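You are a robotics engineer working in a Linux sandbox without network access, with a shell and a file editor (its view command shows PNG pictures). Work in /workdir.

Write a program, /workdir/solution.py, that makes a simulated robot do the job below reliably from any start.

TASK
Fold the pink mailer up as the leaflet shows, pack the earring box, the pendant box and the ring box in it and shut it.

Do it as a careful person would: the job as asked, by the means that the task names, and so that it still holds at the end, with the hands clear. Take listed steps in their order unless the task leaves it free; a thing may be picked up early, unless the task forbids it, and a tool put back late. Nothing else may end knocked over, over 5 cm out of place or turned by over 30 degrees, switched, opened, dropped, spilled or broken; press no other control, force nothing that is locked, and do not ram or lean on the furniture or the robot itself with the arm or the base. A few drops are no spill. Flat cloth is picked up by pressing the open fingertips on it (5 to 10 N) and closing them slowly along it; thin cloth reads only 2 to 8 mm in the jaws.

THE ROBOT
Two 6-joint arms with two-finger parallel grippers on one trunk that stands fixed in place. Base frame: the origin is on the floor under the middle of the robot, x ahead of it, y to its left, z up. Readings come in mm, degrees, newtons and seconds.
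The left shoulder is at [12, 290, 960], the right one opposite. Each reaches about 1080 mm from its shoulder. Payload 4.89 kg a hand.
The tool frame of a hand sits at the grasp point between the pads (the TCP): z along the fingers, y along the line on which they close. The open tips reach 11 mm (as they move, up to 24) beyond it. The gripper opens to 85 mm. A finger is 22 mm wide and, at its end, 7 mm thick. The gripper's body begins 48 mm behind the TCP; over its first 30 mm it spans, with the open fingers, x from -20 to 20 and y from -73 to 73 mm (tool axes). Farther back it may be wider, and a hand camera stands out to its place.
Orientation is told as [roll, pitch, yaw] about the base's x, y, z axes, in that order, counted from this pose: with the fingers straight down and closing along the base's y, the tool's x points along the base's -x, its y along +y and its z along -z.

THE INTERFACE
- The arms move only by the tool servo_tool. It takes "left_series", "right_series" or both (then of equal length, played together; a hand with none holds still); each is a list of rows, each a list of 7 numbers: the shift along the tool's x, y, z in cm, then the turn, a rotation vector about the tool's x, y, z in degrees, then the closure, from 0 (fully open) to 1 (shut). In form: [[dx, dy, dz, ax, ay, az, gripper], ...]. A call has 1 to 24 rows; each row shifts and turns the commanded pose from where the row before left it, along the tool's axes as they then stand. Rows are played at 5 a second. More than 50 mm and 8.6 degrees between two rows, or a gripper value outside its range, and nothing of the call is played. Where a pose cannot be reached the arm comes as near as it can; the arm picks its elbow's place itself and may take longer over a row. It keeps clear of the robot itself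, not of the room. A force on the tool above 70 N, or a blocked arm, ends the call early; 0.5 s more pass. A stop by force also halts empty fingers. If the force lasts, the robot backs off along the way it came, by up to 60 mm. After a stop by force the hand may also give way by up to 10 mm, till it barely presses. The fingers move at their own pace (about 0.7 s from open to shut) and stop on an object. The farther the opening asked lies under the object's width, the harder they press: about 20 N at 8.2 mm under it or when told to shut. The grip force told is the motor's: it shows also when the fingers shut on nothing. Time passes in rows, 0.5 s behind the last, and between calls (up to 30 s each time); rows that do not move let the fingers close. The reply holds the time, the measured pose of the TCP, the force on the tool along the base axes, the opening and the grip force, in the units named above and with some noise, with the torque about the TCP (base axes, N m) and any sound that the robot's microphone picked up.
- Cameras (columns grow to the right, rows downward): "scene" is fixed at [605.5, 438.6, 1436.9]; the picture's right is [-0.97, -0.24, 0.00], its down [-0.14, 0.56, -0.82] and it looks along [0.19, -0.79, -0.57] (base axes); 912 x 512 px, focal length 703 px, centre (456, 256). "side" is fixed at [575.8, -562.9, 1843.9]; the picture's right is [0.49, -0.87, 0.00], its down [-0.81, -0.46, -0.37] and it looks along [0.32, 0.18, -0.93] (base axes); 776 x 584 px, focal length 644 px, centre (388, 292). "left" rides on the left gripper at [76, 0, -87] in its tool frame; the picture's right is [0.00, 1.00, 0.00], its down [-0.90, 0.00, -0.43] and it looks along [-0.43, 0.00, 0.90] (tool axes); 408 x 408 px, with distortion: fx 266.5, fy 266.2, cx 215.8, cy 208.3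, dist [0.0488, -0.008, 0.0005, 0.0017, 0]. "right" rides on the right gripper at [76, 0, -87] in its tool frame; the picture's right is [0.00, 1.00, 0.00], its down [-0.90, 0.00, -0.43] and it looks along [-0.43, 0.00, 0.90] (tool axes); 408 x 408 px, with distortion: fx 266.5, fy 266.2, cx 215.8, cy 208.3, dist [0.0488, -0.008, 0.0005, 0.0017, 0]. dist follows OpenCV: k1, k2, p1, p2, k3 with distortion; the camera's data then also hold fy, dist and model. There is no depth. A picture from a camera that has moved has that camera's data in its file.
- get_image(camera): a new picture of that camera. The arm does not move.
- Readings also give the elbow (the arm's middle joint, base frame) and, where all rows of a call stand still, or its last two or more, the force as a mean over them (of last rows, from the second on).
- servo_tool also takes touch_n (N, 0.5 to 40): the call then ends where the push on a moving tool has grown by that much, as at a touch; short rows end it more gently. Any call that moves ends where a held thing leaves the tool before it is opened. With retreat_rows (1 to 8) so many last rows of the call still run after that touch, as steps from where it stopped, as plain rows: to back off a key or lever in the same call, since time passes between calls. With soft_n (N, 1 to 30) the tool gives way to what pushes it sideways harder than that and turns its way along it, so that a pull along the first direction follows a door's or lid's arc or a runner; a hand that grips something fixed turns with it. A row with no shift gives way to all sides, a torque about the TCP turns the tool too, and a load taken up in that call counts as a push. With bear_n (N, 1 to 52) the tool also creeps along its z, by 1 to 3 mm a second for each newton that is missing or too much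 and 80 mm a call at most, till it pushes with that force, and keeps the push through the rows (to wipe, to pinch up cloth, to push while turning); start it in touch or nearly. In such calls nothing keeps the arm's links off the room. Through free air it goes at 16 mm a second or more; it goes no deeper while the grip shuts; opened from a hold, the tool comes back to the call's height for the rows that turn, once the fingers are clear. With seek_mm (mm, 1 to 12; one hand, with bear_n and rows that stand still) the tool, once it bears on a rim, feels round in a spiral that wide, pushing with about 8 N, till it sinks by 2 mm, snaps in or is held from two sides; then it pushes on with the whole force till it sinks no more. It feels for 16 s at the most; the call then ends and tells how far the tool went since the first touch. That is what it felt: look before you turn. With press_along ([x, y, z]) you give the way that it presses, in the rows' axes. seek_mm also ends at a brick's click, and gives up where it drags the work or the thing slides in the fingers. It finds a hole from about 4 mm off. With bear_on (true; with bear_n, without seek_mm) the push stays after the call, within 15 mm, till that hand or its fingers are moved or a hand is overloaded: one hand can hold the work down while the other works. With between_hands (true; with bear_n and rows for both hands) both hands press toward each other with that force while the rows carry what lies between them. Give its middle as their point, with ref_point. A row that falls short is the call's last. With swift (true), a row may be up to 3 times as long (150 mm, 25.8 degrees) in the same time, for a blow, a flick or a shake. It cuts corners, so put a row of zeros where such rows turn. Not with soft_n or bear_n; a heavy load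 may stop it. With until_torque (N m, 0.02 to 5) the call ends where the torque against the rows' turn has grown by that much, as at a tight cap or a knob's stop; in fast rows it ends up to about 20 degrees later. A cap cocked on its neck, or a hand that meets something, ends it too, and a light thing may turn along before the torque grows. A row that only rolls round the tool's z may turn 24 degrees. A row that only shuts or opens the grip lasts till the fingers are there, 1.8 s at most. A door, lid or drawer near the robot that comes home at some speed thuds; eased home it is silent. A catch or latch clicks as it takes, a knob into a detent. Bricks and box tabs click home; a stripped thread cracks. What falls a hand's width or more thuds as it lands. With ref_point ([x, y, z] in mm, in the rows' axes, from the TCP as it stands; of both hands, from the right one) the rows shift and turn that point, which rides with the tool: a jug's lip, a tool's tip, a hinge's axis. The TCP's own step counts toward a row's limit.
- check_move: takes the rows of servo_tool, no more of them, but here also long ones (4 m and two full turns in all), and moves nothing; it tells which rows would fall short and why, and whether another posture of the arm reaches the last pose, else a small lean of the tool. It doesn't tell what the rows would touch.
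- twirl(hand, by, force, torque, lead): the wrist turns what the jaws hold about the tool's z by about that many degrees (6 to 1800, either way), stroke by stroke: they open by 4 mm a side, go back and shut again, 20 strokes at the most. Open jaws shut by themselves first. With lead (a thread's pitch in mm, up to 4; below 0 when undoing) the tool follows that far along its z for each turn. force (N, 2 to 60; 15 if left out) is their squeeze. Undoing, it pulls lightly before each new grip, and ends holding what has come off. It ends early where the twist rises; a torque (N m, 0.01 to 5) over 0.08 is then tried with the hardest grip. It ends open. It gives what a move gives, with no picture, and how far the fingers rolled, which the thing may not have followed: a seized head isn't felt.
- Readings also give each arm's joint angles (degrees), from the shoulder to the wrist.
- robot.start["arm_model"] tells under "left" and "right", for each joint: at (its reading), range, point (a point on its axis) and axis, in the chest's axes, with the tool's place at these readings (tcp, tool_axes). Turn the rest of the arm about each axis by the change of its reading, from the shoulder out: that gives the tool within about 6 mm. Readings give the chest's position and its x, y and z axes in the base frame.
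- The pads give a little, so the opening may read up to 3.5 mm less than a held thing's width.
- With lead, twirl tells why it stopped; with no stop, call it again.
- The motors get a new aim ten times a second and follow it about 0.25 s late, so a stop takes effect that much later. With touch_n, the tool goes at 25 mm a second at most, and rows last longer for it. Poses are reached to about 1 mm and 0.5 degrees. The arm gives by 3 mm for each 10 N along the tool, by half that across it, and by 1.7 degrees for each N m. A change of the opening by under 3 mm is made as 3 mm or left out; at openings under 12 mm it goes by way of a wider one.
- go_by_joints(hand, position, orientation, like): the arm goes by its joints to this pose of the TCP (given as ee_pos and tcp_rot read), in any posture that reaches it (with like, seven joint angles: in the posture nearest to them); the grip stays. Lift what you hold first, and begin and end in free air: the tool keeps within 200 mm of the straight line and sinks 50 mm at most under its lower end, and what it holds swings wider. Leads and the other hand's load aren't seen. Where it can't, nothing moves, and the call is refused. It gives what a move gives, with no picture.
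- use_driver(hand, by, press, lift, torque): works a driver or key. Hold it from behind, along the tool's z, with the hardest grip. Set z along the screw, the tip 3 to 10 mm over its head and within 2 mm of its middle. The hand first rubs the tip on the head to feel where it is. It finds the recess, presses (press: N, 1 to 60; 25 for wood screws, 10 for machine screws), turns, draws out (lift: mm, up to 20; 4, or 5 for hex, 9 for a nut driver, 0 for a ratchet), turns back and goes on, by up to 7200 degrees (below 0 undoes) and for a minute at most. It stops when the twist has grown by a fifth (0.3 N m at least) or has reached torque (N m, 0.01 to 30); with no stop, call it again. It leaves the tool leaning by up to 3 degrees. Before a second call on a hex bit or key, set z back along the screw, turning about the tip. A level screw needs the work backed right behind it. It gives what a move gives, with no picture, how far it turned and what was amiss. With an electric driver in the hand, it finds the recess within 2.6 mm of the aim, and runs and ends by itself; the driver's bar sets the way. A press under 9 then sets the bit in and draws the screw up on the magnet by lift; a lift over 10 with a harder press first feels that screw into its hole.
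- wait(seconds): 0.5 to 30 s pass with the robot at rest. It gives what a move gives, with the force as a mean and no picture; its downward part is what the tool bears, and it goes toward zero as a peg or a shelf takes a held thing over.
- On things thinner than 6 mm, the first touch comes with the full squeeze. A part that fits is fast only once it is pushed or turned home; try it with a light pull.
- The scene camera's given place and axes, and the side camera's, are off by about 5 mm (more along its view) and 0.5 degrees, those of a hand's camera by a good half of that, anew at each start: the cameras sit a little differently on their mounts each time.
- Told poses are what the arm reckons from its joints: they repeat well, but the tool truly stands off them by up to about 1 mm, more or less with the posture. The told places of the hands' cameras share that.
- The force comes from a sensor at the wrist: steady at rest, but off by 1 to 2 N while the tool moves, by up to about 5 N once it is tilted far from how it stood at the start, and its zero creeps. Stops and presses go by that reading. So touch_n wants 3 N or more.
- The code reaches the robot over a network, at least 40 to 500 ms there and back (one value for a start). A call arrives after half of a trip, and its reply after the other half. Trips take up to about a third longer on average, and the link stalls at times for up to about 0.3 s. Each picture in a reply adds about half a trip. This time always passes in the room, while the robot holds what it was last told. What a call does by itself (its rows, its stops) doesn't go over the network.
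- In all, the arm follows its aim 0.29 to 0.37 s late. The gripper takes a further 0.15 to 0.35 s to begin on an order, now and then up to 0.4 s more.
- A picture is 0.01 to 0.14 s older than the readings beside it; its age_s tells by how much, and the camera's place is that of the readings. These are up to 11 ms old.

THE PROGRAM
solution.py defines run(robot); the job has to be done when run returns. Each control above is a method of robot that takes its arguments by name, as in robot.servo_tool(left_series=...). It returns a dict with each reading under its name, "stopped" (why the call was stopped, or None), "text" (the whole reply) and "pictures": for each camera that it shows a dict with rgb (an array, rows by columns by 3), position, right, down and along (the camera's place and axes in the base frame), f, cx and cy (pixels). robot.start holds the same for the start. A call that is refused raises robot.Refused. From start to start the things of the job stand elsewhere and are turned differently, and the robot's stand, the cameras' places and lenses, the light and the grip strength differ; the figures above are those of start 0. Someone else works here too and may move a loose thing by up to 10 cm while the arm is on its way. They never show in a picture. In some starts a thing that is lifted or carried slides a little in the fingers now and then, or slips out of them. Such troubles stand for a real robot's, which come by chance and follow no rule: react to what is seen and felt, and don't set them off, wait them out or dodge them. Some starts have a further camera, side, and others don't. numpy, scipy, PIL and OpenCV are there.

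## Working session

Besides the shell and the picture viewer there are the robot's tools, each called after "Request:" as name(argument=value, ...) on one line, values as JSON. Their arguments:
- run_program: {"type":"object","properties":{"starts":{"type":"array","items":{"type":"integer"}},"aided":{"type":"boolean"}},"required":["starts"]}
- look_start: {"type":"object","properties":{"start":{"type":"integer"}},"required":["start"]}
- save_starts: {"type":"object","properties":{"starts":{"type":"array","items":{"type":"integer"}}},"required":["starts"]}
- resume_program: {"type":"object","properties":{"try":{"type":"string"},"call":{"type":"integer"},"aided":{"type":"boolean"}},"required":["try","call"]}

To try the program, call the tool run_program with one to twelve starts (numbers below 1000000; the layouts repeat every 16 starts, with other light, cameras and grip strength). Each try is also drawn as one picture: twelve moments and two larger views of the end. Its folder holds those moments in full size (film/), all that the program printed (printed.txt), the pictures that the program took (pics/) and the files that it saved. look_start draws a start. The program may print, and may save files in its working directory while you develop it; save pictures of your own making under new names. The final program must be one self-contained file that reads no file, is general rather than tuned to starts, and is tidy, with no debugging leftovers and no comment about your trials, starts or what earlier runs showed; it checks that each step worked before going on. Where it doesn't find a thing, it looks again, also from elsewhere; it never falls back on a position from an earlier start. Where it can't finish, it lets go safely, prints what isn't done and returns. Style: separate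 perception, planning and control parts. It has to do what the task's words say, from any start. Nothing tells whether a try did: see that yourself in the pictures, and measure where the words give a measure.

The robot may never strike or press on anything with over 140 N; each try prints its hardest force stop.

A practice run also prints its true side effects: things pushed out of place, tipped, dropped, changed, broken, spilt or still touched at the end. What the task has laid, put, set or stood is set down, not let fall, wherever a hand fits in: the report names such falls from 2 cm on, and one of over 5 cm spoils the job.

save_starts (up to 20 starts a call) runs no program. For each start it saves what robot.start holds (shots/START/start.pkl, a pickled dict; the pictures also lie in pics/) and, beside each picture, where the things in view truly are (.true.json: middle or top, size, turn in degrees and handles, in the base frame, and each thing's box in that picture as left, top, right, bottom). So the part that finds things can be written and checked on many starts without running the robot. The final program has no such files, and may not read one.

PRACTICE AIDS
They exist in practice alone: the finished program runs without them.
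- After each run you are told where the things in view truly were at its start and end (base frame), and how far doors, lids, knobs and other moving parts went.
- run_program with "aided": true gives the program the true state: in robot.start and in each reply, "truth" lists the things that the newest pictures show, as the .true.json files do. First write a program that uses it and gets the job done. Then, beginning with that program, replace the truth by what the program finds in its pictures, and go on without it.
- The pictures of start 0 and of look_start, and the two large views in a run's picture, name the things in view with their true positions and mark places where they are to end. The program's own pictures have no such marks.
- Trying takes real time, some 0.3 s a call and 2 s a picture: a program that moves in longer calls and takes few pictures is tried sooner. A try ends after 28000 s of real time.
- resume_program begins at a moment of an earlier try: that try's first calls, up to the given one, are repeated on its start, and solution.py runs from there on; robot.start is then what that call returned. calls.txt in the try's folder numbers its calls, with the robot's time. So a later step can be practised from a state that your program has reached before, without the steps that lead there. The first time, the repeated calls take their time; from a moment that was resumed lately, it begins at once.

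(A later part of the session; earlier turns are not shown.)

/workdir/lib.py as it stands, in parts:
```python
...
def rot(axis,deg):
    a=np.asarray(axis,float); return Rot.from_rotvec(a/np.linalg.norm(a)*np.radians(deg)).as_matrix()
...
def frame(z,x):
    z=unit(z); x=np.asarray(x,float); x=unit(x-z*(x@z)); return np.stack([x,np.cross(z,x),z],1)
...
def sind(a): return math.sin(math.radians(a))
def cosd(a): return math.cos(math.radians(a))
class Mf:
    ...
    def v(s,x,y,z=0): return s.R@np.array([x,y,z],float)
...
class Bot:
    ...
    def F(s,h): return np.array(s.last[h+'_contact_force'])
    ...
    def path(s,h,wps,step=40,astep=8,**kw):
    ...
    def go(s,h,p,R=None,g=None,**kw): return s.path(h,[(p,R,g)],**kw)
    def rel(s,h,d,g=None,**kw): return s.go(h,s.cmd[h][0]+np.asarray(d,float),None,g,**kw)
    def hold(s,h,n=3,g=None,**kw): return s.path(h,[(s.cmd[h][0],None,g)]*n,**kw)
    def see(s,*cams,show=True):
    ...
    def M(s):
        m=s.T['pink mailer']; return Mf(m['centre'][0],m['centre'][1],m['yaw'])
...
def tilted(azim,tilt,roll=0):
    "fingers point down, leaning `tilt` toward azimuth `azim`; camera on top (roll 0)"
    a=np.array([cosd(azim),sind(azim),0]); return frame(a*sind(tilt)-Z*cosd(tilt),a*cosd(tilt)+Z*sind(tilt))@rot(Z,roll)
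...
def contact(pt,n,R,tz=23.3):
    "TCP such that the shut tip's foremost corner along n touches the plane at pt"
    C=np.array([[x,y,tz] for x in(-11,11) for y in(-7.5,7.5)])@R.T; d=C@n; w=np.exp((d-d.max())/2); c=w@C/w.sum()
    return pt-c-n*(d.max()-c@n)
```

Request:
resume_program(try="runs/004_start0", call=22, aided=true)

```text
start 0: the program ran to its end; ended at 191 s after 64 calls; force stops 0; side effects: mailer is still touched; mailer front is still touched; picture: runs/012_start0/film.png
truly, at the start (base frame, mm): pink mailer middle [824.0, -364.0, 741.0], turned -86.0 degrees; earring box middle [960.0, -184.0, 750.0], turned 140.0 degrees; pink mailer inside top [828.0, -364.0, 743.0], turned -86.0 degrees; pendant box middle [887.0, -96.0, 749.0], turned 177.0 degrees; ring box middle [795.0, -104.0, 752.0], turned 12.0 degrees; polish jar middle [755.0, 15.0, 760.0], turned -90.0 degrees; cleaner bottle middle [755.0, -42.0, 773.0], turned -90.0 degrees; pink mailer front wall middle [751.0, -370.0, 741.0], turned to 0.0 degrees (shut 90.0, open 0.0); pink mailer right front ear middle [760.0, -470.0, 741.0], turned to -0.0 degrees (shut 90.0, open 0.0); pink mailer left front ear middle [744.0, -269.0, 741.0], turned to -0.0 degrees (shut 90.0, open 0.0); wax stick middle [813.0, 15.0, 763.0], turned -90.0 degrees; ear back tin middle [817.0, -42.0, 760.0], turned -90.0 degrees; dusting brush middle [865.0, 15.0, 772.0], turned -90.0 degrees; pink mailer right outer wall middle [832.0, -472.0, 741.0], turned to -0.0 degrees (shut 90.0, open 0.0); pink mailer left outer wall middle [815.0, -257.0, 741.0], turned to -0.0 degrees (shut 90.0, open 0.0); pink mailer right wall top middle [834.0, -499.0, 741.0], turned to -0.0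 degrees (shut 90.0, open 0.0)
truly, at the end (base frame, mm): pink mailer middle [703.0, -334.0, 741.0], turned -88.0 degrees; earring box middle [960.0, -184.0, 750.0], turned 140.0 degrees; pendant box middle [887.0, -96.0, 749.0], turned 177.0 degrees; ring box middle [795.0, -104.0, 752.0], turned 12.0 degrees; pink mailer front wall middle [672.0, -335.0, 757.0], turned to 138.7 degrees (shut 90.0, open 0.0); pink mailer back wall middle [776.0, -331.0, 742.0], turned to 0.1 degrees (shut 90.0, open 0.0); pink mailer right front ear middle [667.0, -432.0, 766.0], turned to -37.7 degrees (shut 90.0, open 0.0); pink mailer left outer wall middle [698.0, -227.0, 742.0], turned to 0.1 degrees (shut 90.0, open 0.0); pink mailer left back ear middle [770.0, -230.0, 742.0], turned to 0.6 degrees (shut 90.0, open 0.0); pink mailer left front ear middle [659.0, -240.0, 766.0], turned to -37.7 degrees (shut 90.0, open 0.0); pink mailer right outer wall middle [708.0, -442.0, 742.0], turned to 0.1 degrees (shut 90.0, open 0.0); pink mailer right back ear middle [779.0, -432.0, 742.0], turned to 0.7 degrees (shut 90.0, open 0.0); pink mailer lid middle [847.0, -328.0, 742.0], turned to -0.1 degrees (shut 90.0, open 0.0); pink mailer left wall top middle [697.0, -199.0, 742.0], turned to -0.0 degrees (shut 90.0, open 0.0); pink mailer right wall top middle [709.0, -469.0, 742.0], turned to -0.0 degrees (shut 90.0, open 0.0); pink mailer left lid wing middle [844.0, -239.0, 742.0], turned to 0.3 degrees (shut 90.0, open 0.0)
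truly, parts that move: pink mailer front wall turns from 90 (shut) to 0 (open) degrees: 0 at the start, 0 to 159.9 on the way, 138.7 at the end; pink mailer right front ear turns from 90 (shut) to 0 (open) degrees: -0 at the start, -75.3 to 0.5 on the way, -37.7 at the end; pink mailer left front ear turns from 90 (shut) to 0 (open) degrees: -0 at the start, -75.3 to 0.5 on the way, -37.7 at the end; pink mailer right outer wall turns from 90 (shut) to 0 (open) degrees: -0 at the start, -0 to 0.7 on the way, 0.1 at the end; pink mailer left outer wall turns from 90 (shut) to 0 (open) degrees: -0 at the start, -0 to 0.3 on the way, 0.1 at the end; pink mailer right wall top turns from 90 (shut) to 0 (open) degrees: -0 at the start, -0 to -0 on the way, -0 at the end; pink mailer back wall turns from 90 (shut) to 0 (open) degrees: 0 at the start, 0 to 0.2 on the way, 0.1 at the end; pink mailer left wall top turns from 90 (shut) to 0 (open) degrees: -0 at the start, -0 to -0 on the way, -0 at the end
1 SEE [767.0, -352.0, 741.0] -89.0 0 
8 SEE [704.0, -337.0, 741.0] -90.0 0 
15 SEE [699.0, -333.0, 741.0] -90.0 0 
held 21
27 SEE [700.0, -333.0, 741.0] -90.0 0 fw=84
90 F [ 2.6 -5.2  1.8]
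30 SEE [700.0, -334.0, 741.0] -90.0 0 fw=44
33 SEE [700.0, -334.0, 741.0] -90.0 0 fw=105
110 F [-0.2 -3.7  1.2]
36 SEE [700.0, -334.0, 741.0] -90.0 0 fw=56
39 SEE [701.0, -334.0, 741.0] -90.0 0 fw=117
125 F [  3.1 -10.1  -0.8]
42 SEE [701.0, -334.0, 741.0] -90.0 0 fw=117
45 SEE [704.0, -334.0, 741.0] -88.0 0 fw=130
140 F [ 2.6 -9.7  1.5]
48 SEE [704.0, -334.0, 741.0] -88.0 0 fw=130
51 SEE [704.0, -334.0, 741.0] -88.0 0 fw=146 lfe=-26 rfe=-26
155 F [  1.6 -15.5   6.4]
54 SEE [704.0, -334.0, 741.0] -88.0 0 fw=138 lfe=-12 rfe=-12
57 SEE [704.0, -334.0, 741.0] -87.0 0 fw=160 lfe=-75 rfe=-75
170 F [ -3.8 -14.7  12.2]
60 SEE [704.0, -334.0, 741.0] -87.0 0 fw=140 lfe=-38 rfe=-38
61 SEE [704.0, -334.0, 741.0] -88.0 0 fw=139 lfe=-38 rfe=-38
62 SEE [703.0, -334.0, 741.0] -88.0 0 fw=139 lfe=-38 rfe=-38
```

```bash
cd /workdir; ls; cat lib.py; cat solution.py
```

```text
__pycache__
dump.py
geo.py
kin.py
lib.py
pics
reach.py
runs
shots
solution.py
start0
import numpy as np, cv2, math, json
from scipy.spatial.transform import Rotation as Rot
from kin import *
import pickle
np.set_printoptions(suppress=True,precision=1,linewidth=150)
R0=np.diag([-1.,1,-1]); Z=np.array([0,0,1.])
def rot(axis,deg):
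    a=np.asarray(axis,float); return Rot.from_rotvec(a/np.linalg.norm(a)*np.radians(deg)).as_matrix()
def rpy2R(rpy): return Rot.from_euler('xyz',rpy,degrees=True).as_matrix()@R0
def R2rpy(R): return Rot.from_matrix(R@R0).as_euler('xyz',degrees=True)
def unit(v): v=np.asarray(v,float); return v/np.linalg.norm(v)
def frame(z,x):
    z=unit(z); x=np.asarray(x,float); x=unit(x-z*(x@z)); return np.stack([x,np.cross(z,x),z],1)
def ang(A,B): return np.degrees(Rot.from_matrix(A.T@B).magnitude())
def sind(a): return math.sin(math.radians(a))
def cosd(a): return math.cos(math.radians(a))
class Mf:
    def __init__(s,x,y,yaw):
        s.o=np.array([x,y,740.]); s.yaw=yaw; s.R=rot(Z,yaw); s.ex=s.R[:,0]; s.ey=s.R[:,1]
    def __call__(s,x,y,z=0): return s.o+s.R@np.array([x,y,z],float)
    def v(s,x,y,z=0): return s.R@np.array([x,y,z],float)
    def inv(s,p): return s.R.T@(np.asarray(p)-s.o)
class Bot:
    def __init__(s,robot):
        s.r=robot; s.last=robot.start; s.cmd={}; s.grip={}; s.T={}; s.n=0; s.quiet=False
        st=robot.start if 'arm_model' in robot.start else pickle.load(open('/workdir/shots/0/start.pkl','rb')); s.arm={h:Arm(st,h) for h in('left','right')}; s.mingap=3
        for h in('left','right'):
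            s.cmd[h]=s.pose(h); s.grip[h]=float(np.clip(1-s.last[h+'_opening']/85,0,1))
            if s.grip[h]>.97: s.grip[h]=1.
    def pose(s,h): return np.array(s.last[h+'_ee_pos'],float),rpy2R(s.last[h+'_tcp_rot'])
    def F(s,h): return np.array(s.last[h+'_contact_force'])
    def rows(s,h,wps,step,astep):
        p0,Ra=s.cmd[h]; g0=s.grip[h]; out=[]; poses=[]
        for w in wps:
            p=np.asarray(w[0],float); R=Ra if len(w)<2 or w[1] is None else w[1]; g=g0 if len(w)<3 or w[2] is None else w[2]
            rv=Rot.from_matrix(Ra.T@R).as_rotvec()
            n=max(1,math.ceil(np.linalg.norm(p-p0)/step-1e-6),math.ceil(np.degrees(np.linalg.norm(rv))/astep-1e-6))
            for i in range(n):
                Ri=Ra@Rot.from_rotvec(rv*i/n).as_matrix()
                out.append([float(x) for x in [*(Ri.T@(p-p0)/n/10),*np.degrees(rv/n),g]])
                poses.append((p0+(p-p0)*(i+1)/n,Ra@Rot.from_rotvec(rv*(i+1)/n).as_matrix(),g))
            p0,Ra,g0=p,R,g
        return out,poses
    def path(s,h,wps,step=40,astep=8,**kw):
        rows,poses=s.rows(h,wps,step,astep); s.check(h,poses)
        for i in range(0,len(rows),24):
            s.last=s.r.servo_tool(**{h+'_series':rows[i:i+24]},**kw); s.n+=1
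            p,R,g=poses[min(i+24,len(rows))-1]; q,Q=s.pose(h)
            s.grip[h]=g; s.cmd[h]=(p,R)
            note=s.last['text'].split('t: ')[0].strip()+' '+str(s.last['stopped'] or '')
            extra=[l for l in s.last['text'].split('\n') if not l.startswith(('t: ','left','right','chest'))]
            short=np.linalg.norm(q-p)>4 and np.linalg.norm(s.F(h))<4 and not s.last['stopped']
            if s.last['stopped'] or short or 'bear_n' in kw or 'soft_n' in kw:
                F=Q.T@s.F(h); s.cmd[h]=(q-Q@(F*[.15,.15,.3]) if np.linalg.norm(F)>2 else q,R if ang(Q,R)<1.5 else Q)
            if not s.quiet or short or (extra and not (len(extra)==1 and 'as much as was asked' in extra[0])): print(s.n,h[0],p,'e',q-p,round(ang(Q,R),1),'F',s.F(h),'o',s.last[h+'_opening'],'SHORT' if short else '',' '.join(extra).replace('the force on the tool changed by as much as was asked','TOUCH').split('; the commanded')[0][:250])
            if s.last['stopped'] or short: break
        return s.last
    def q(s,h): return np.array(s.last[h+'_joint angles'])[[0,1,3,4,5,6]]
    def check(s,h,poses):
        o='left' if h=='right' else 'right'; O=np.vstack([hand_world(*s.pose(o),s.grip[o]),arm_spheres(s.arm[o],s.q(o))]); q=s.q(h)
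        for i,(p,R,g) in enumerate(poses):
            q,e=s.arm[h].ik(p,R,q); A=arm_spheres(s.arm[h],q); d=gap(np.vstack([hand_world(p,R,g),A]),O)
            if e>2: raise RuntimeError(f'IK {h} row {i} {p} {q} {e}')
            if d<s.mingap: raise RuntimeError(f'gap {h} row {i} {p} {d}')
    def press(s,h,pt,R,tip,n,g=None):
        s.go(h,at(pt+30*Z,R,tip),R,g); s.go(h,at(pt+6*Z,R,tip)); s.go(h,at(pt-8*Z,R,tip),touch_n=4)
        s.hold(h,4,bear_n=n,bear_on=True,press_along=[float(x) for x in R.T@-Z])
    def drag(s,M,N,h='right',n=20):
        R=frame(-Z,-M.ey); s.go(h,M(0,0,60),R,0); s.go(h,M(0,0,20)); s.go(h,M(0,0,0),touch_n=4)
        z=s.cmd[h][0][2]-.3*n; s.go(h,M(0,0,z-740)); s.go(h,N(0,0,z-740),frame(-Z,-N.ey),step=4,astep=1.5); s.rel(h,[0,0,60])
    def go(s,h,p,R=None,g=None,**kw): return s.path(h,[(p,R,g)],**kw)
    def rel(s,h,d,g=None,**kw): return s.go(h,s.cmd[h][0]+np.asarray(d,float),None,g,**kw)
    def hold(s,h,n=3,g=None,**kw): return s.path(h,[(s.cmd[h][0],None,g)]*n,**kw)
    def see(s,*cams,show=True):
        out={}
        for c in cams or ('side',):
            r=s.r.get_image(camera=c); s.n+=1
            t=r.get('truth',[])
            for x in (t['things'] if isinstance(t,dict) else t): s.T[x['name']]=out[x['name']]=x
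        if show:
            m=out.get('pink mailer',{})
            print(s.n,'SEE',m.get('centre'),m.get('yaw'),m.get('tilt'),' '.join(f"{''.join(w[0] for w in k.split()[2:]) if 'lid' != k.split()[-1] else 'lid'}={x['now']:.0f}" for k,x in sorted(out.items()) if 'now' in x and abs(x['now'])>1.5))
        return r
    def M(s):
        m=s.T['pink mailer']; return Mf(m['centre'][0],m['centre'][1],m['yaw'])
    def look(s,h,target,dist,along,down):
        Rc=np.array([[0,1,0],[-.9026,0,-.4305],[-.4305,0,.9026]]).T
        a=unit(along); d=np.asarray(down,float); d=unit(d-a*(d@a)); W=np.stack([np.cross(d,a),d,a],1)
        R=W@Rc.T; p=np.asarray(target)-a*dist-R@np.array([76,0,-87])
        s.go(h,p,R); return s.see(h)

def tilted(azim,tilt,roll=0):
    "fingers point down, leaning `tilt` toward azimuth `azim`; camera on top (roll 0)"
    a=np.array([cosd(azim),sind(azim),0]); return frame(a*sind(tilt)-Z*cosd(tilt),a*cosd(tilt)+Z*sind(tilt))@rot(Z,roll)
def at(p,R,off): return np.asarray(p)-R@np.asarray(off,float)
def contact(pt,n,R,tz=23.3):
    "TCP such that the shut tip's foremost corner along n touches the plane at pt"
    C=np.array([[x,y,tz] for x in(-11,11) for y in(-7.5,7.5)])@R.T; d=C@n; w=np.exp((d-d.max())/2); c=w@C/w.sum()
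    return pt-c-n*(d.max()-c@n)
import sys,os; sys.path.insert(0,'/workdir')
from lib import *
def run(robot):
    b=Bot(robot); b.see('side'); M=b.M(); b.quiet=True
    for i in range(2): b.drag(M,Mf(697,-330,-90)); b.see('right'); M=b.M()
    b.go('right',[600,-480,900],R0,1)
    RL=tilted(-75,45)
    b.go('left',[600,-100,950],tilted(-90,0),1)
    b.press('left',M(0,25,3),RL,[-11,0,23.3],35); print('held',b.n)
    X=35; R=tilted(25,45,180)
    def P(a,r,off=-1.5):
        d=M.v(0,-cosd(a),sind(a)); n=M.v(0,sind(a),cosd(a))
        return contact(M(X,-49,1.5)+d*r+n*off,n,R),R
    b.go('right',*P(30,140),1); b.go('right',*P(0,90,-20)); b.go('right',*P(0,40,-20))
    a0=0
    for a in (90,110,125,140,155,170):
        b.path('right',[P(c,37) for c in range(a0,a+1,5)],step=10); b.hold('right',3); F1=b.F('right'); b.see('right')
        a0=int(a*.4)//5*5
        b.path('right',[P(c,37) for c in range(a,a0-1,-10)],step=20); b.hold('right',3); print(a,'F',M.R.T@(F1-b.F('right'))); b.see('right'); M=b.M()
    robot.wait(seconds=30); b.see('right')
    robot.wait(seconds=30); b.see('right')
```

```bash
cd /workdir; cat kin.py; cat geo.py; ls runs; ls runs/012_start0 runs/012_start0/pics runs/012_start0/film; cat runs/012_start0/printed.txt
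```

```text
import numpy as np
from scipy.spatial.transform import Rotation as Rot
def rmat(a,t):
    x,y,z=a; K=np.array([[0,-z,y],[z,0,-x],[-y,x,0]]); return np.eye(3)+np.sin(t)*K+(1-np.cos(t))*K@K
class Arm:
    def __init__(s,start,h):
        m=start['arm_model'][h]; s.idx=[0,1,3,4,5,6]
        C=np.array(start['chest axes']).T; c=np.array(start['chest position'])
        s.at=np.array(m['at'])[s.idx]; s.rng=np.array(m['range'])[s.idx]
        s.pt=np.array(m['point'])[s.idx]@C.T+c; ax=np.array(m['axis'])[s.idx]@C.T; s.ax=ax/np.linalg.norm(ax,axis=1)[:,None]
        s.tcp=C@np.array(m['tcp'])+c; s.R=C@np.array(m['tool_axes']).T
    def fk(s,q):
        R=np.eye(3); t=np.zeros(3); P=[];A=[]
        for i in range(6):
            P.append(R@s.pt[i]+t); A.append(R@s.ax[i]); Q=rmat(s.ax[i],np.radians(q[i]-s.at[i]))
            t=R@(s.pt[i]-Q@s.pt[i])+t; R=R@Q
        return R@s.tcp+t,R@s.R,np.array(P),np.array(A)
    def ik(s,p,R,q=None,it=60):
        q=np.array(s.at if q is None else q,float)
        for _ in range(it):
            x,Q,P,A=s.fk(q); e=np.r_[p-x,300*Rot.from_matrix(R@Q.T).as_rotvec()]
            if np.linalg.norm(e)<0.1: break
            J=np.vstack([np.cross(A,x-P).T,300*A.T])
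            d=np.degrees(np.linalg.solve(J.T@J+200*np.eye(6),J.T@e)); d*=min(1,20/abs(d).max())
            q=np.clip(q+d,s.rng[:,0],s.rng[:,1])
        return q,np.linalg.norm(e)
def tipz(g):
    y=50.2-42.7*g-13.2
    return 10.2+np.sqrt(57.5**2-y*y)-44.0
def hand_spheres(g):
    "x,y,z,r in the tool frame"
    w=42.7*(1-g); t=tipz(g); S=[]
    ky=63-6*g; kz=-90+24*g
    for s in(-1,1):
        for x in(-7,0,7):
            for z in(4,12,20,28,34): S.append((x,s*(w+4),t-z,4.5))
        S+=[(0,s*(w+5),t-24,11),(0,s*(w+10),t-38,14),(0,s*(w+18),t-51,15)]
        a=np.array([0,s*(w+18),t-51]); b=np.array([0,s*(ky-8),kz])
        S+=[(*(a+(b-a)*k),16) for k in(.5,1)]
        S+=[(x,s*(w+13)/2,(t-45-78)/2,11) for x in(-9,9)]
    S+=[(0,0,-85,30),(0,0,-110,40),(0,0,-135,42),(0,0,-165,42),(0,0,-200,44),(0,0,-242,48),(0,0,-270,46)]
    S+=[(82,0,-100,24),(58,0,-115,13),(-45,0,-100,20),(-45,0,-122,20)]
    return np.array(S,float)
def hand_world(p,R,g):
    S=hand_spheres(g); return np.c_[S[:,:3]@R.T+p,S[:,3]]
def gap(A,B): return (np.linalg.norm(A[:,None,:3]-B[None,:,:3],axis=2)-A[:,None,3]-B[None,:,3]).min()
def arm_spheres(arm,q):
    x,Q,P,A=arm.fk(q); S=[]
    W=x-242*Q[:,2]
    for a,b,r in((P[2],P[3],48),(P[3],P[4],48),(P[4],W,48),(P[3]+(P[3]-P[4])*.3,P[3],48),(P[4]+(P[4]-W)*.3,P[4],46)):
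        n=int(np.linalg.norm(a-b)/30)+1; S+=[(*(a+(b-a)*k/n),r) for k in range(n+1)]
    return np.array(S)
import numpy as np, pickle, json, glob, cv2
def ray(c,u,v):
    x=(u-c['cx'])/c['f']; y=(v-c['cy'])/c.get('fy',c['f'])
    if 'dist' in c:
        K=np.array([[c['f'],0,c['cx']],[0,c['fy'],c['cy']],[0,0,1]])
        x,y=cv2.undistortPoints(np.array([[[u,v]]],float),K,np.array(c['dist'],float))[0,0]
    return np.array(c['right'])*x+np.array(c['down'])*y+np.array(c['along'])
def onz(c,u,v,z=740):
    r=ray(c,u,v); p=np.array(c['position']); return p+r*(z-p[2])/r[2]
def tri(obs):
    A=np.zeros((3,3));b=np.zeros(3)
    for c,u,v in obs:
        r=ray(c,u,v); r/=np.linalg.norm(r); M=np.eye(3)-np.outer(r,r); A+=M; b+=M@np.array(c['position'])
    return np.linalg.solve(A,b)
def proj(c,P):
    P=np.asarray(P,float)-np.array(c['position']); z=P@np.array(c['along'])
    x=P@np.array(c['right'])/z; y=P@np.array(c['down'])/z
    if 'dist' in c:
        k1,k2,p1,p2,k3=c['dist']; r2=x*x+y*y; s=1+k1*r2+k2*r2**2+k3*r2**3
        x,y=x*s+2*p1*x*y+p2*(r2+2*x*x), y*s+p1*(r2+2*y*y)+2*p2*x*y
    return np.stack([c['cx']+c['f']*x,c['cy']+c.get('fy',c['f'])*y],-1)
def ortho(c,o,ex,ey,w,h,res=1.0):
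    "picture of plane: o + ex*col*res + ey*row*res"
    U,V=np.meshgrid(np.arange(int(w/res))*res,np.arange(int(h/res))*res)
    P=np.array(o)+U[...,None]*np.array(ex)+V[...,None]*np.array(ey)
    uv=proj(c,P).astype(np.float32)
    return cv2.remap(c['rgb'],uv[...,0],uv[...,1],cv2.INTER_CUBIC)
def start(s): return pickle.load(open(f'/workdir/shots/{s}/start.pkl','rb'))
def loadpic(p):
    c=json.load(open(p[:-4]+'.json')); c['rgb']=cv2.imread(p)[...,::-1].copy(); return c
def save(p,rgb): cv2.imwrite(p,np.ascontiguousarray(rgb[...,::-1]))
002_start0
003_start0
004_start0
005_start0
006_start0
007_start0
008_start0
009_start0
010_start0
011_start0
012_start0
runs/012_start0:
calls.txt
film
film.png
pics
printed.txt
solution.py

runs/012_start0/film:
00_33s.png
01_42s.png
02_56s.png
03_62s.png
04_74s.png
05_81s.png
06_93s.png
07_101s.png
08_113s.png
09_123s.png
10_190s.png
11_191s.png

runs/012_start0/pics:
029_right.json
029_right.png
030_side.json
030_side.png
038_right.json
038_right.png
046_right.json
046_right.png
062_right.json
062_right.png
065_right.json
065_right.png
069_right.json
069_right.png
073_right.json
073_right.png
077_right.json
077_right.png
080_right.json
080_right.png
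084_right.json
084_right.png
088_right.json
088_right.png
092_right.json
092_right.png
095_right.json
095_right.png
099_right.json
099_right.png
102_right.json
102_right.png
105_right.json
105_right.png
108_right.json
108_right.png
1 SEE [767.0, -352.0, 741.0] -89.0 0 
8 SEE [704.0, -337.0, 741.0] -90.0 0 
15 SEE [699.0, -333.0, 741.0] -90.0 0 
held 21
27 SEE [700.0, -333.0, 741.0] -90.0 0 fw=84
90 F [ 2.6 -5.2  1.8]
30 SEE [700.0, -334.0, 741.0] -90.0 0 fw=44
33 SEE [700.0, -334.0, 741.0] -90.0 0 fw=105
110 F [-0.2 -3.7  1.2]
36 SEE [700.0, -334.0, 741.0] -90.0 0 fw=56
39 SEE [701.0, -334.0, 741.0] -90.0 0 fw=117
125 F [  3.1 -10.1  -0.8]
42 SEE [701.0, -334.0, 741.0] -90.0 0 fw=117
45 SEE [704.0, -334.0, 741.0] -88.0 0 fw=130
140 F [ 2.6 -9.7  1.5]
48 SEE [704.0, -334.0, 741.0] -88.0 0 fw=130
51 SEE [704.0, -334.0, 741.0] -88.0 0 fw=146 lfe=-26 rfe=-26
155 F [  1.6 -15.5   6.4]
54 SEE [704.0, -334.0, 741.0] -88.0 0 fw=138 lfe=-12 rfe=-12
57 SEE [704.0, -334.0, 741.0] -87.0 0 fw=160 lfe=-75 rfe=-75
170 F [ -3.8 -14.7  12.2]
60 SEE [704.0, -334.0, 741.0] -87.0 0 fw=140 lfe=-38 rfe=-38
61 SEE [704.0, -334.0, 741.0] -88.0 0 fw=139 lfe=-38 rfe=-38
62 SEE [703.0, -334.0, 741.0] -88.0 0 fw=139 lfe=-38 rfe=-38
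```

View /workdir/runs/012_start0/film.png

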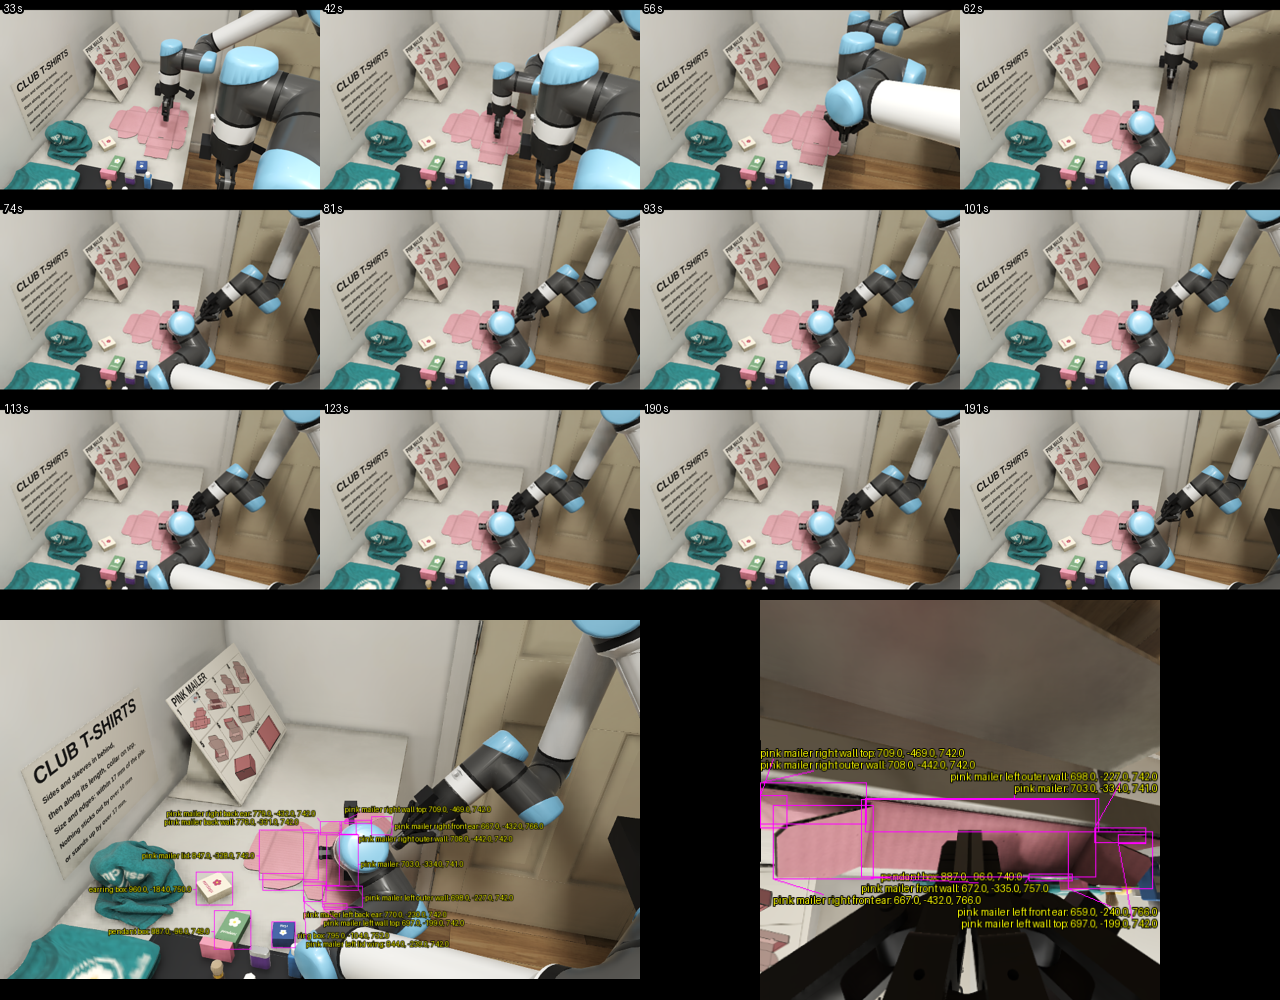

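View /workdir/start0/pics/000_side.png

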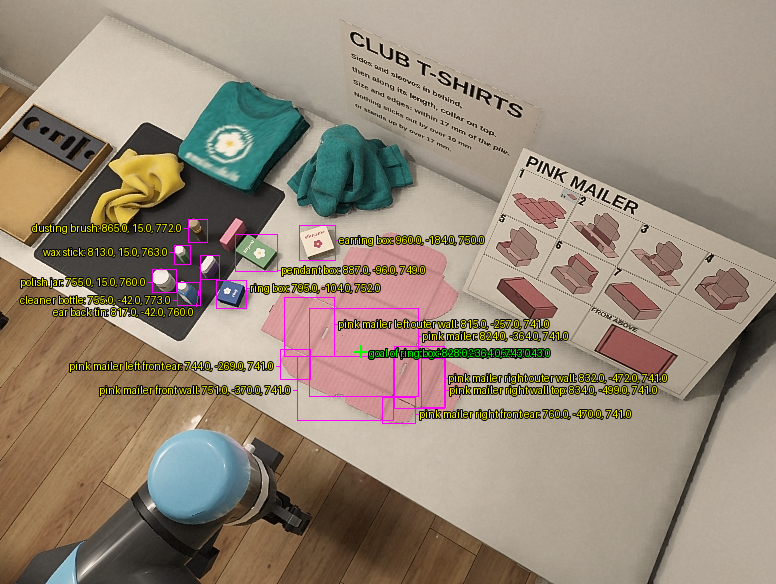

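```bash
cd /workdir; python -c "
import cv2,numpy as np
ims=[cv2.imread(f'runs/012_start0/pics/{n}_right.png') for n in ('073','077','080','088','095','102')]
ims=[cv2.rotate(i,cv2.ROTATE_180) for i in ims]
cv2.imwrite('pics/a.png',np.vstack([np.hstack(ims[:3]),np.hstack(ims[3:])]))
"; cat runs/012_start0/calls.txt | cut -c1-150 | tail -50
```

```text
37 50.3 s get_image
38 52.3 s servo_tool
39 55.5 s servo_tool
40 57.9 s servo_tool
41 58.9 s servo_tool
42 60.2 s servo_tool
43 61.8 s servo_tool
44 64.0 s servo_tool
45 65.5 s servo_tool
46 67.6 s servo_tool
47 72.4 s servo_tool
48 73.8 s servo_tool
49 73.9 s get_image
50 75.9 s servo_tool
51 77.3 s servo_tool
52 77.4 s get_image
53 81.4 s servo_tool
54 82.8 s servo_tool
55 82.9 s get_image
56 85.3 s servo_tool
57 86.7 s servo_tool
58 86.8 s get_image
59 91.2 s servo_tool
60 92.6 s servo_tool
61 92.7 s get_image
62 95.1 s servo_tool
63 96.5 s servo_tool
64 96.6 s get_image
65 101.2 s servo_tool
66 102.6 s servo_tool
67 102.7 s get_image
68 105.3 s servo_tool
69 106.7 s servo_tool
70 106.8 s get_image
71 111.8 s servo_tool
72 113.2 s servo_tool
73 113.3 s get_image
74 116.2 s servo_tool
75 117.5 s servo_tool
76 117.6 s get_image
77 123.1 s servo_tool
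78 124.4 s servo_tool
79 124.5 s get_image
80 127.6 s servo_tool
81 128.9 s servo_tool
82 129.0 s get_image
83 159.7 s wait
84 159.7 s get_image
85 190.4 s wait
86 190.5 s get_image
```

View /workdir/pics/a.png

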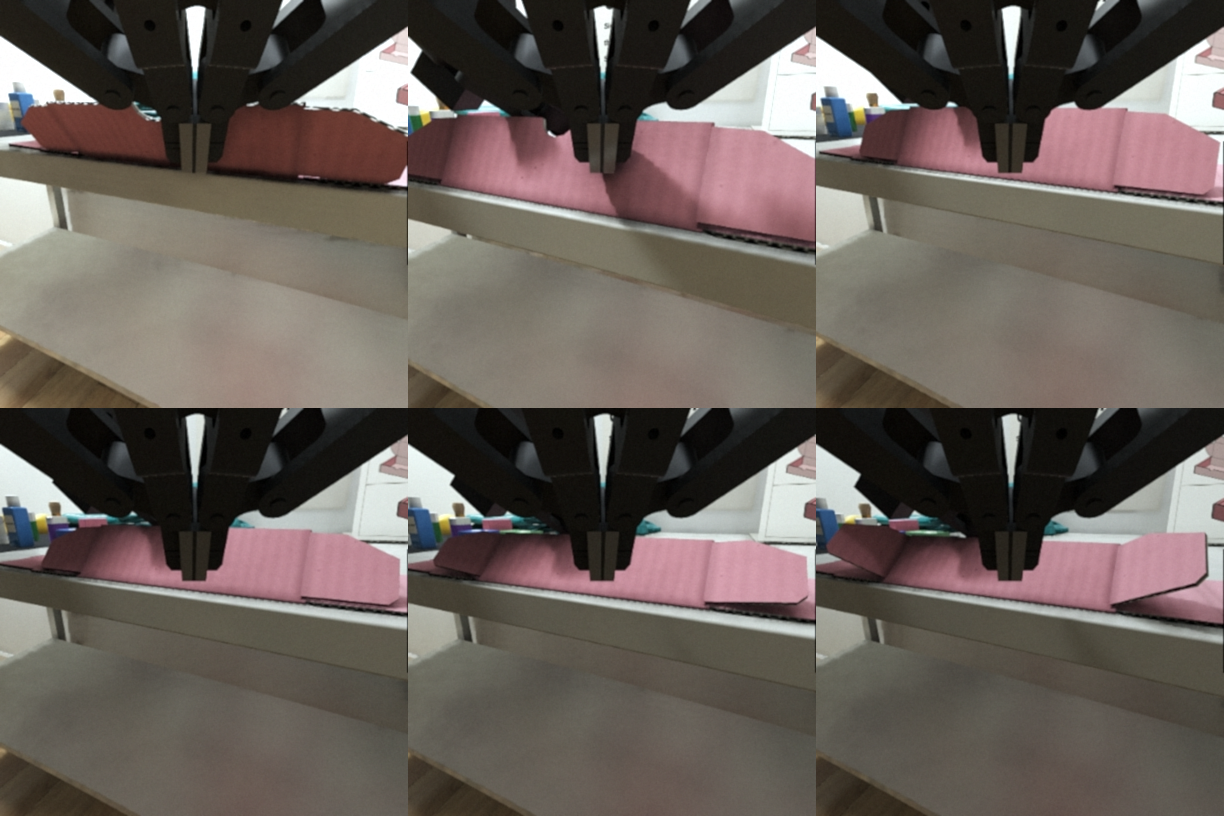

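```bash
cd /workdir; cat > solution.py <<'E'
import sys,os; sys.path.insert(0,'/workdir')
from lib import *
def run(robot):
    b=Bot(robot); b.see('right'); M=b.M(); b.quiet=True
    X=35; R=tilted(25,45,180)
    def P(a,r,off=-1.5):
        d=M.v(0,-cosd(a),sind(a)); n=M.v(0,sind(a),cosd(a))
        return contact(M(X,-49,1.5)+d*r+n*off,n,R),R
    for w in (0,0,30,90):
        b.path('right',[P(c,37) for c in range(40,111,5)],step=10); b.hold('right',3); F1=b.F('right'); b.see('right')
        for i in range(w//30): r=robot.wait(seconds=30); print(M.R.T@np.array(r['right_contact_force']))
        b.path('right',[P(c,37) for c in range(110,39,-10)],step=20); b.hold('right',3); print(w,'F',M.R.T@(F1-b.F('right'))); b.see('right')
    # right front ear in the air, vertical finger
    th=b.T['pink mailer front wall']['now']
    d=M.v(0,-cosd(th),sind(th)); n=M.v(0,sind(th),cosd(th)); H=M(80.5,-49,1.5)
    R=frame(-Z,-M.ex)@rot(Z,180)
    def E(a,s=32,r=28,off=-1.5):
        e=M.ex*cosd(a)+n*sind(a); m=-M.ex*sind(a)+n*cosd(a)
        return contact(H+d*r+e*s+m*off,m,RR),RR
    RR=frame(-d,M.ex)
    print(b.T['pink mailer right front ear'])
    b.rel('right',[-40,0,0]); b.rel('right',[0,-70,70]); b.go('right',E(0,off=-15)[0]+d*50,RR); b.go('right',*E(0,off=-15))
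    a0=0
    for a in (45,90,120,150,165,180):
        b.path('right',[E(c) for c in range(a0,a+1,5)],step=10); b.hold('right',3); F1=b.F('right'); b.see('right')
        a0=int(a*.3)//5*5
        b.path('right',[E(c) for c in range(a,a0-1,-5)],step=20); b.hold('right',3); print(a,'F',M.R.T@(F1-b.F('right'))); b.see('right'); M=b.M()
E
```

```text
(no output)
```

Request:
resume_program(try="012_start0", call=58, aided=true)

```text
start 0: the program ran to its end; ended at 332 s after 73 calls; force stops 0; side effects: mailer is still touched; picture: runs/013_start0/film.png
truly, at the start (base frame, mm): pink mailer middle [824.0, -364.0, 741.0], turned -86.0 degrees; earring box middle [960.0, -184.0, 750.0], turned 140.0 degrees; pink mailer inside top [828.0, -364.0, 743.0], turned -86.0 degrees; pendant box middle [887.0, -96.0, 749.0], turned 177.0 degrees; ring box middle [795.0, -104.0, 752.0], turned 12.0 degrees; polish jar middle [755.0, 15.0, 760.0], turned -90.0 degrees; cleaner bottle middle [755.0, -42.0, 773.0], turned -90.0 degrees; pink mailer front wall middle [751.0, -370.0, 741.0], turned to 0.0 degrees (shut 90.0, open 0.0); pink mailer right front ear middle [760.0, -470.0, 741.0], turned to -0.0 degrees (shut 90.0, open 0.0); pink mailer left front ear middle [744.0, -269.0, 741.0], turned to -0.0 degrees (shut 90.0, open 0.0); wax stick middle [813.0, 15.0, 763.0], turned -90.0 degrees; ear back tin middle [817.0, -42.0, 760.0], turned -90.0 degrees; dusting brush middle [865.0, 15.0, 772.0], turned -90.0 degrees; pink mailer right outer wall middle [832.0, -472.0, 741.0], turned to -0.0 degrees (shut 90.0, open 0.0); pink mailer left outer wall middle [815.0, -257.0, 741.0], turned to -0.0 degrees (shut 90.0, open 0.0); pink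 mailer right wall top middle [834.0, -499.0, 741.0], turned to -0.0 degrees (shut 90.0, open 0.0)
truly, at the end (base frame, mm): pink mailer middle [702.0, -334.0, 741.0], turned -90.0 degrees; earring box middle [960.0, -184.0, 750.0], turned 140.0 degrees; pendant box middle [887.0, -96.0, 749.0], turned 177.0 degrees; ring box middle [795.0, -104.0, 752.0], turned 12.0 degrees; pink mailer right front ear middle [654.0, -411.0, 772.0], turned to 98.9 degrees (shut 90.0, open 0.0); pink mailer back wall middle [775.0, -334.0, 741.0], turned to 0.1 degrees (shut 90.0, open 0.0); pink mailer right outer wall middle [701.0, -442.0, 742.0], turned to 0.5 degrees (shut 90.0, open 0.0); pink mailer right wall top middle [701.0, -469.0, 742.0], turned to -0.1 degrees (shut 90.0, open 0.0); pink mailer front wall middle [637.0, -334.0, 760.0], turned to 49.7 degrees (shut 90.0, open 0.0); pink mailer right inner wall middle [701.0, -495.0, 742.0], turned to -0.0 degrees (shut 90.0, open 0.0); pink mailer left outer wall middle [702.0, -227.0, 742.0], turned to 0.2 degrees (shut 90.0, open 0.0); pink mailer left back ear middle [773.0, -233.0, 742.0], turned to 0.5 degrees (shut 90.0, open 0.0); pink mailer right back ear middle [773.0, -435.0, 742.0], turned to 0.6 degrees (shut 90.0, open 0.0); pink mailer lid middle [846.0, -334.0, 742.0], turned to -0.1 degrees (shut 90.0, open 0.0); pink mailer left front ear middle [638.0, -233.0, 759.0], turned to 0.4 degrees (shut 90.0, open 0.0); pink mailer left wall top middle [702.0, -199.0, 742.0], turned to -0.0 degrees (shut 90.0, open 0.0)
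truly, parts that move: pink mailer front wall turns from 90 (shut) to 0 (open) degrees: 0 at the start, 0 to 107 on the way, 49.7 at the end; pink mailer right front ear turns from 90 (shut) to 0 (open) degrees: -0 at the start, -0 to 172 on the way, 98.9 at the end; pink mailer left front ear turns from 90 (shut) to 0 (open) degrees: -0 at the start, -0 to 0.5 on the way, 0.4 at the end; pink mailer right outer wall turns from 90 (shut) to 0 (open) degrees: -0 at the start, -0 to 0.7 on the way, 0.5 at the end; pink mailer left outer wall turns from 90 (shut) to 0 (open) degrees: -0 at the start, -0 to 0.3 on the way, 0.2 at the end; pink mailer right wall top turns from 90 (shut) to 0 (open) degrees: -0 at the start, -0.1 to -0 on the way, -0.1 at the end; pink mailer back wall turns from 90 (shut) to 0 (open) degrees: 0 at the start, 0 to 0.1 on the way, 0.1 at the end; pink mailer left wall top turns from 90 (shut) to 0 (open) degrees: -0 at the start, -0 to -0 on the way, -0 at the end
1 SEE [700.0, -334.0, 741.0] -90.0 0 fw=56
4 SEE [700.0, -334.0, 741.0] -90.0 0 fw=107
0 F [-2.2 -4.4  0.9]
7 SEE [701.0, -334.0, 741.0] -90.0 0 fw=60
10 SEE [701.0, -334.0, 741.0] -90.0 0 fw=107
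0 F [-1.6 -5.4 -0.3]
13 SEE [701.0, -334.0, 741.0] -90.0 0 fw=62
16 SEE [701.0, -334.0, 741.0] -90.0 0 fw=106
[-0.  -0.6  2. ]
30 F [-0.5 -3.3  1.5]
19 SEE [701.0, -334.0, 741.0] -90.0 0 fw=62
22 SEE [701.0, -334.0, 741.0] -90.0 0 fw=105
[ 0.7 -1.4  1.6]
[ 0.8 -1.7  1.7]
[ 0.6 -1.4  1.4]
90 F [ 2.3 -4.2  1.3]
25 SEE [702.0, -334.0, 741.0] -90.0 0 fw=62
{'name': 'pink mailer right front ear', 'centre': [642.0, -435.0, 761.0], 'handles': [[644.0, -451.0, 758.0]], 'moves': 'turns', 'axis': [-0.47, 0.0, 0.88], 'pivot': [641.0, -414.0, 763.0], 'now': 0.4, 'shut_open': [90.0, 0.0]}
32 SEE [702.0, -334.0, 741.0] -90.0 0 fw=69 rfe=35
45 F [-1.9 -0.7 -3.2]
35 SEE [702.0, -334.0, 741.0] -90.0 0 fw=60 rfe=14
38 SEE [702.0, -334.0, 741.0] -90.0 0 fw=65 rfe=89
90 F [ 1.3 -0.8 -0.4]
41 SEE [702.0, -334.0, 741.0] -90.0 0 fw=61 rfe=47
44 SEE [702.0, -334.0, 741.0] -90.0 0 fw=60 rfe=117
120 F [ 0.9  0.6 -0.3]
47 SEE [702.0, -334.0, 741.0] -90.0 0 fw=58 rfe=63
50 SEE [702.0, -334.0, 741.0] -90.0 0 fw=54 rfe=145
150 F [0.6 0.1 0.4]
53 SEE [702.0, -334.0, 741.0] -90.0 0 fw=54 rfe=80
57 SEE [702.0, -334.0, 741.0] -90.0 0 fw=49 rfe=157
165 F [1.1 1.  0.4]
61 SEE [702.0, -334.0, 741.0] -90.0 0 fw=50 rfe=90
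65 SEE [702.0, -334.0, 741.0] -90.0 0 fw=47 rfe=172
180 F [ 1.5 -1.   0.3]
69 SEE [702.0, -334.0, 741.0] -90.0 0 fw=50 rfe=99
```

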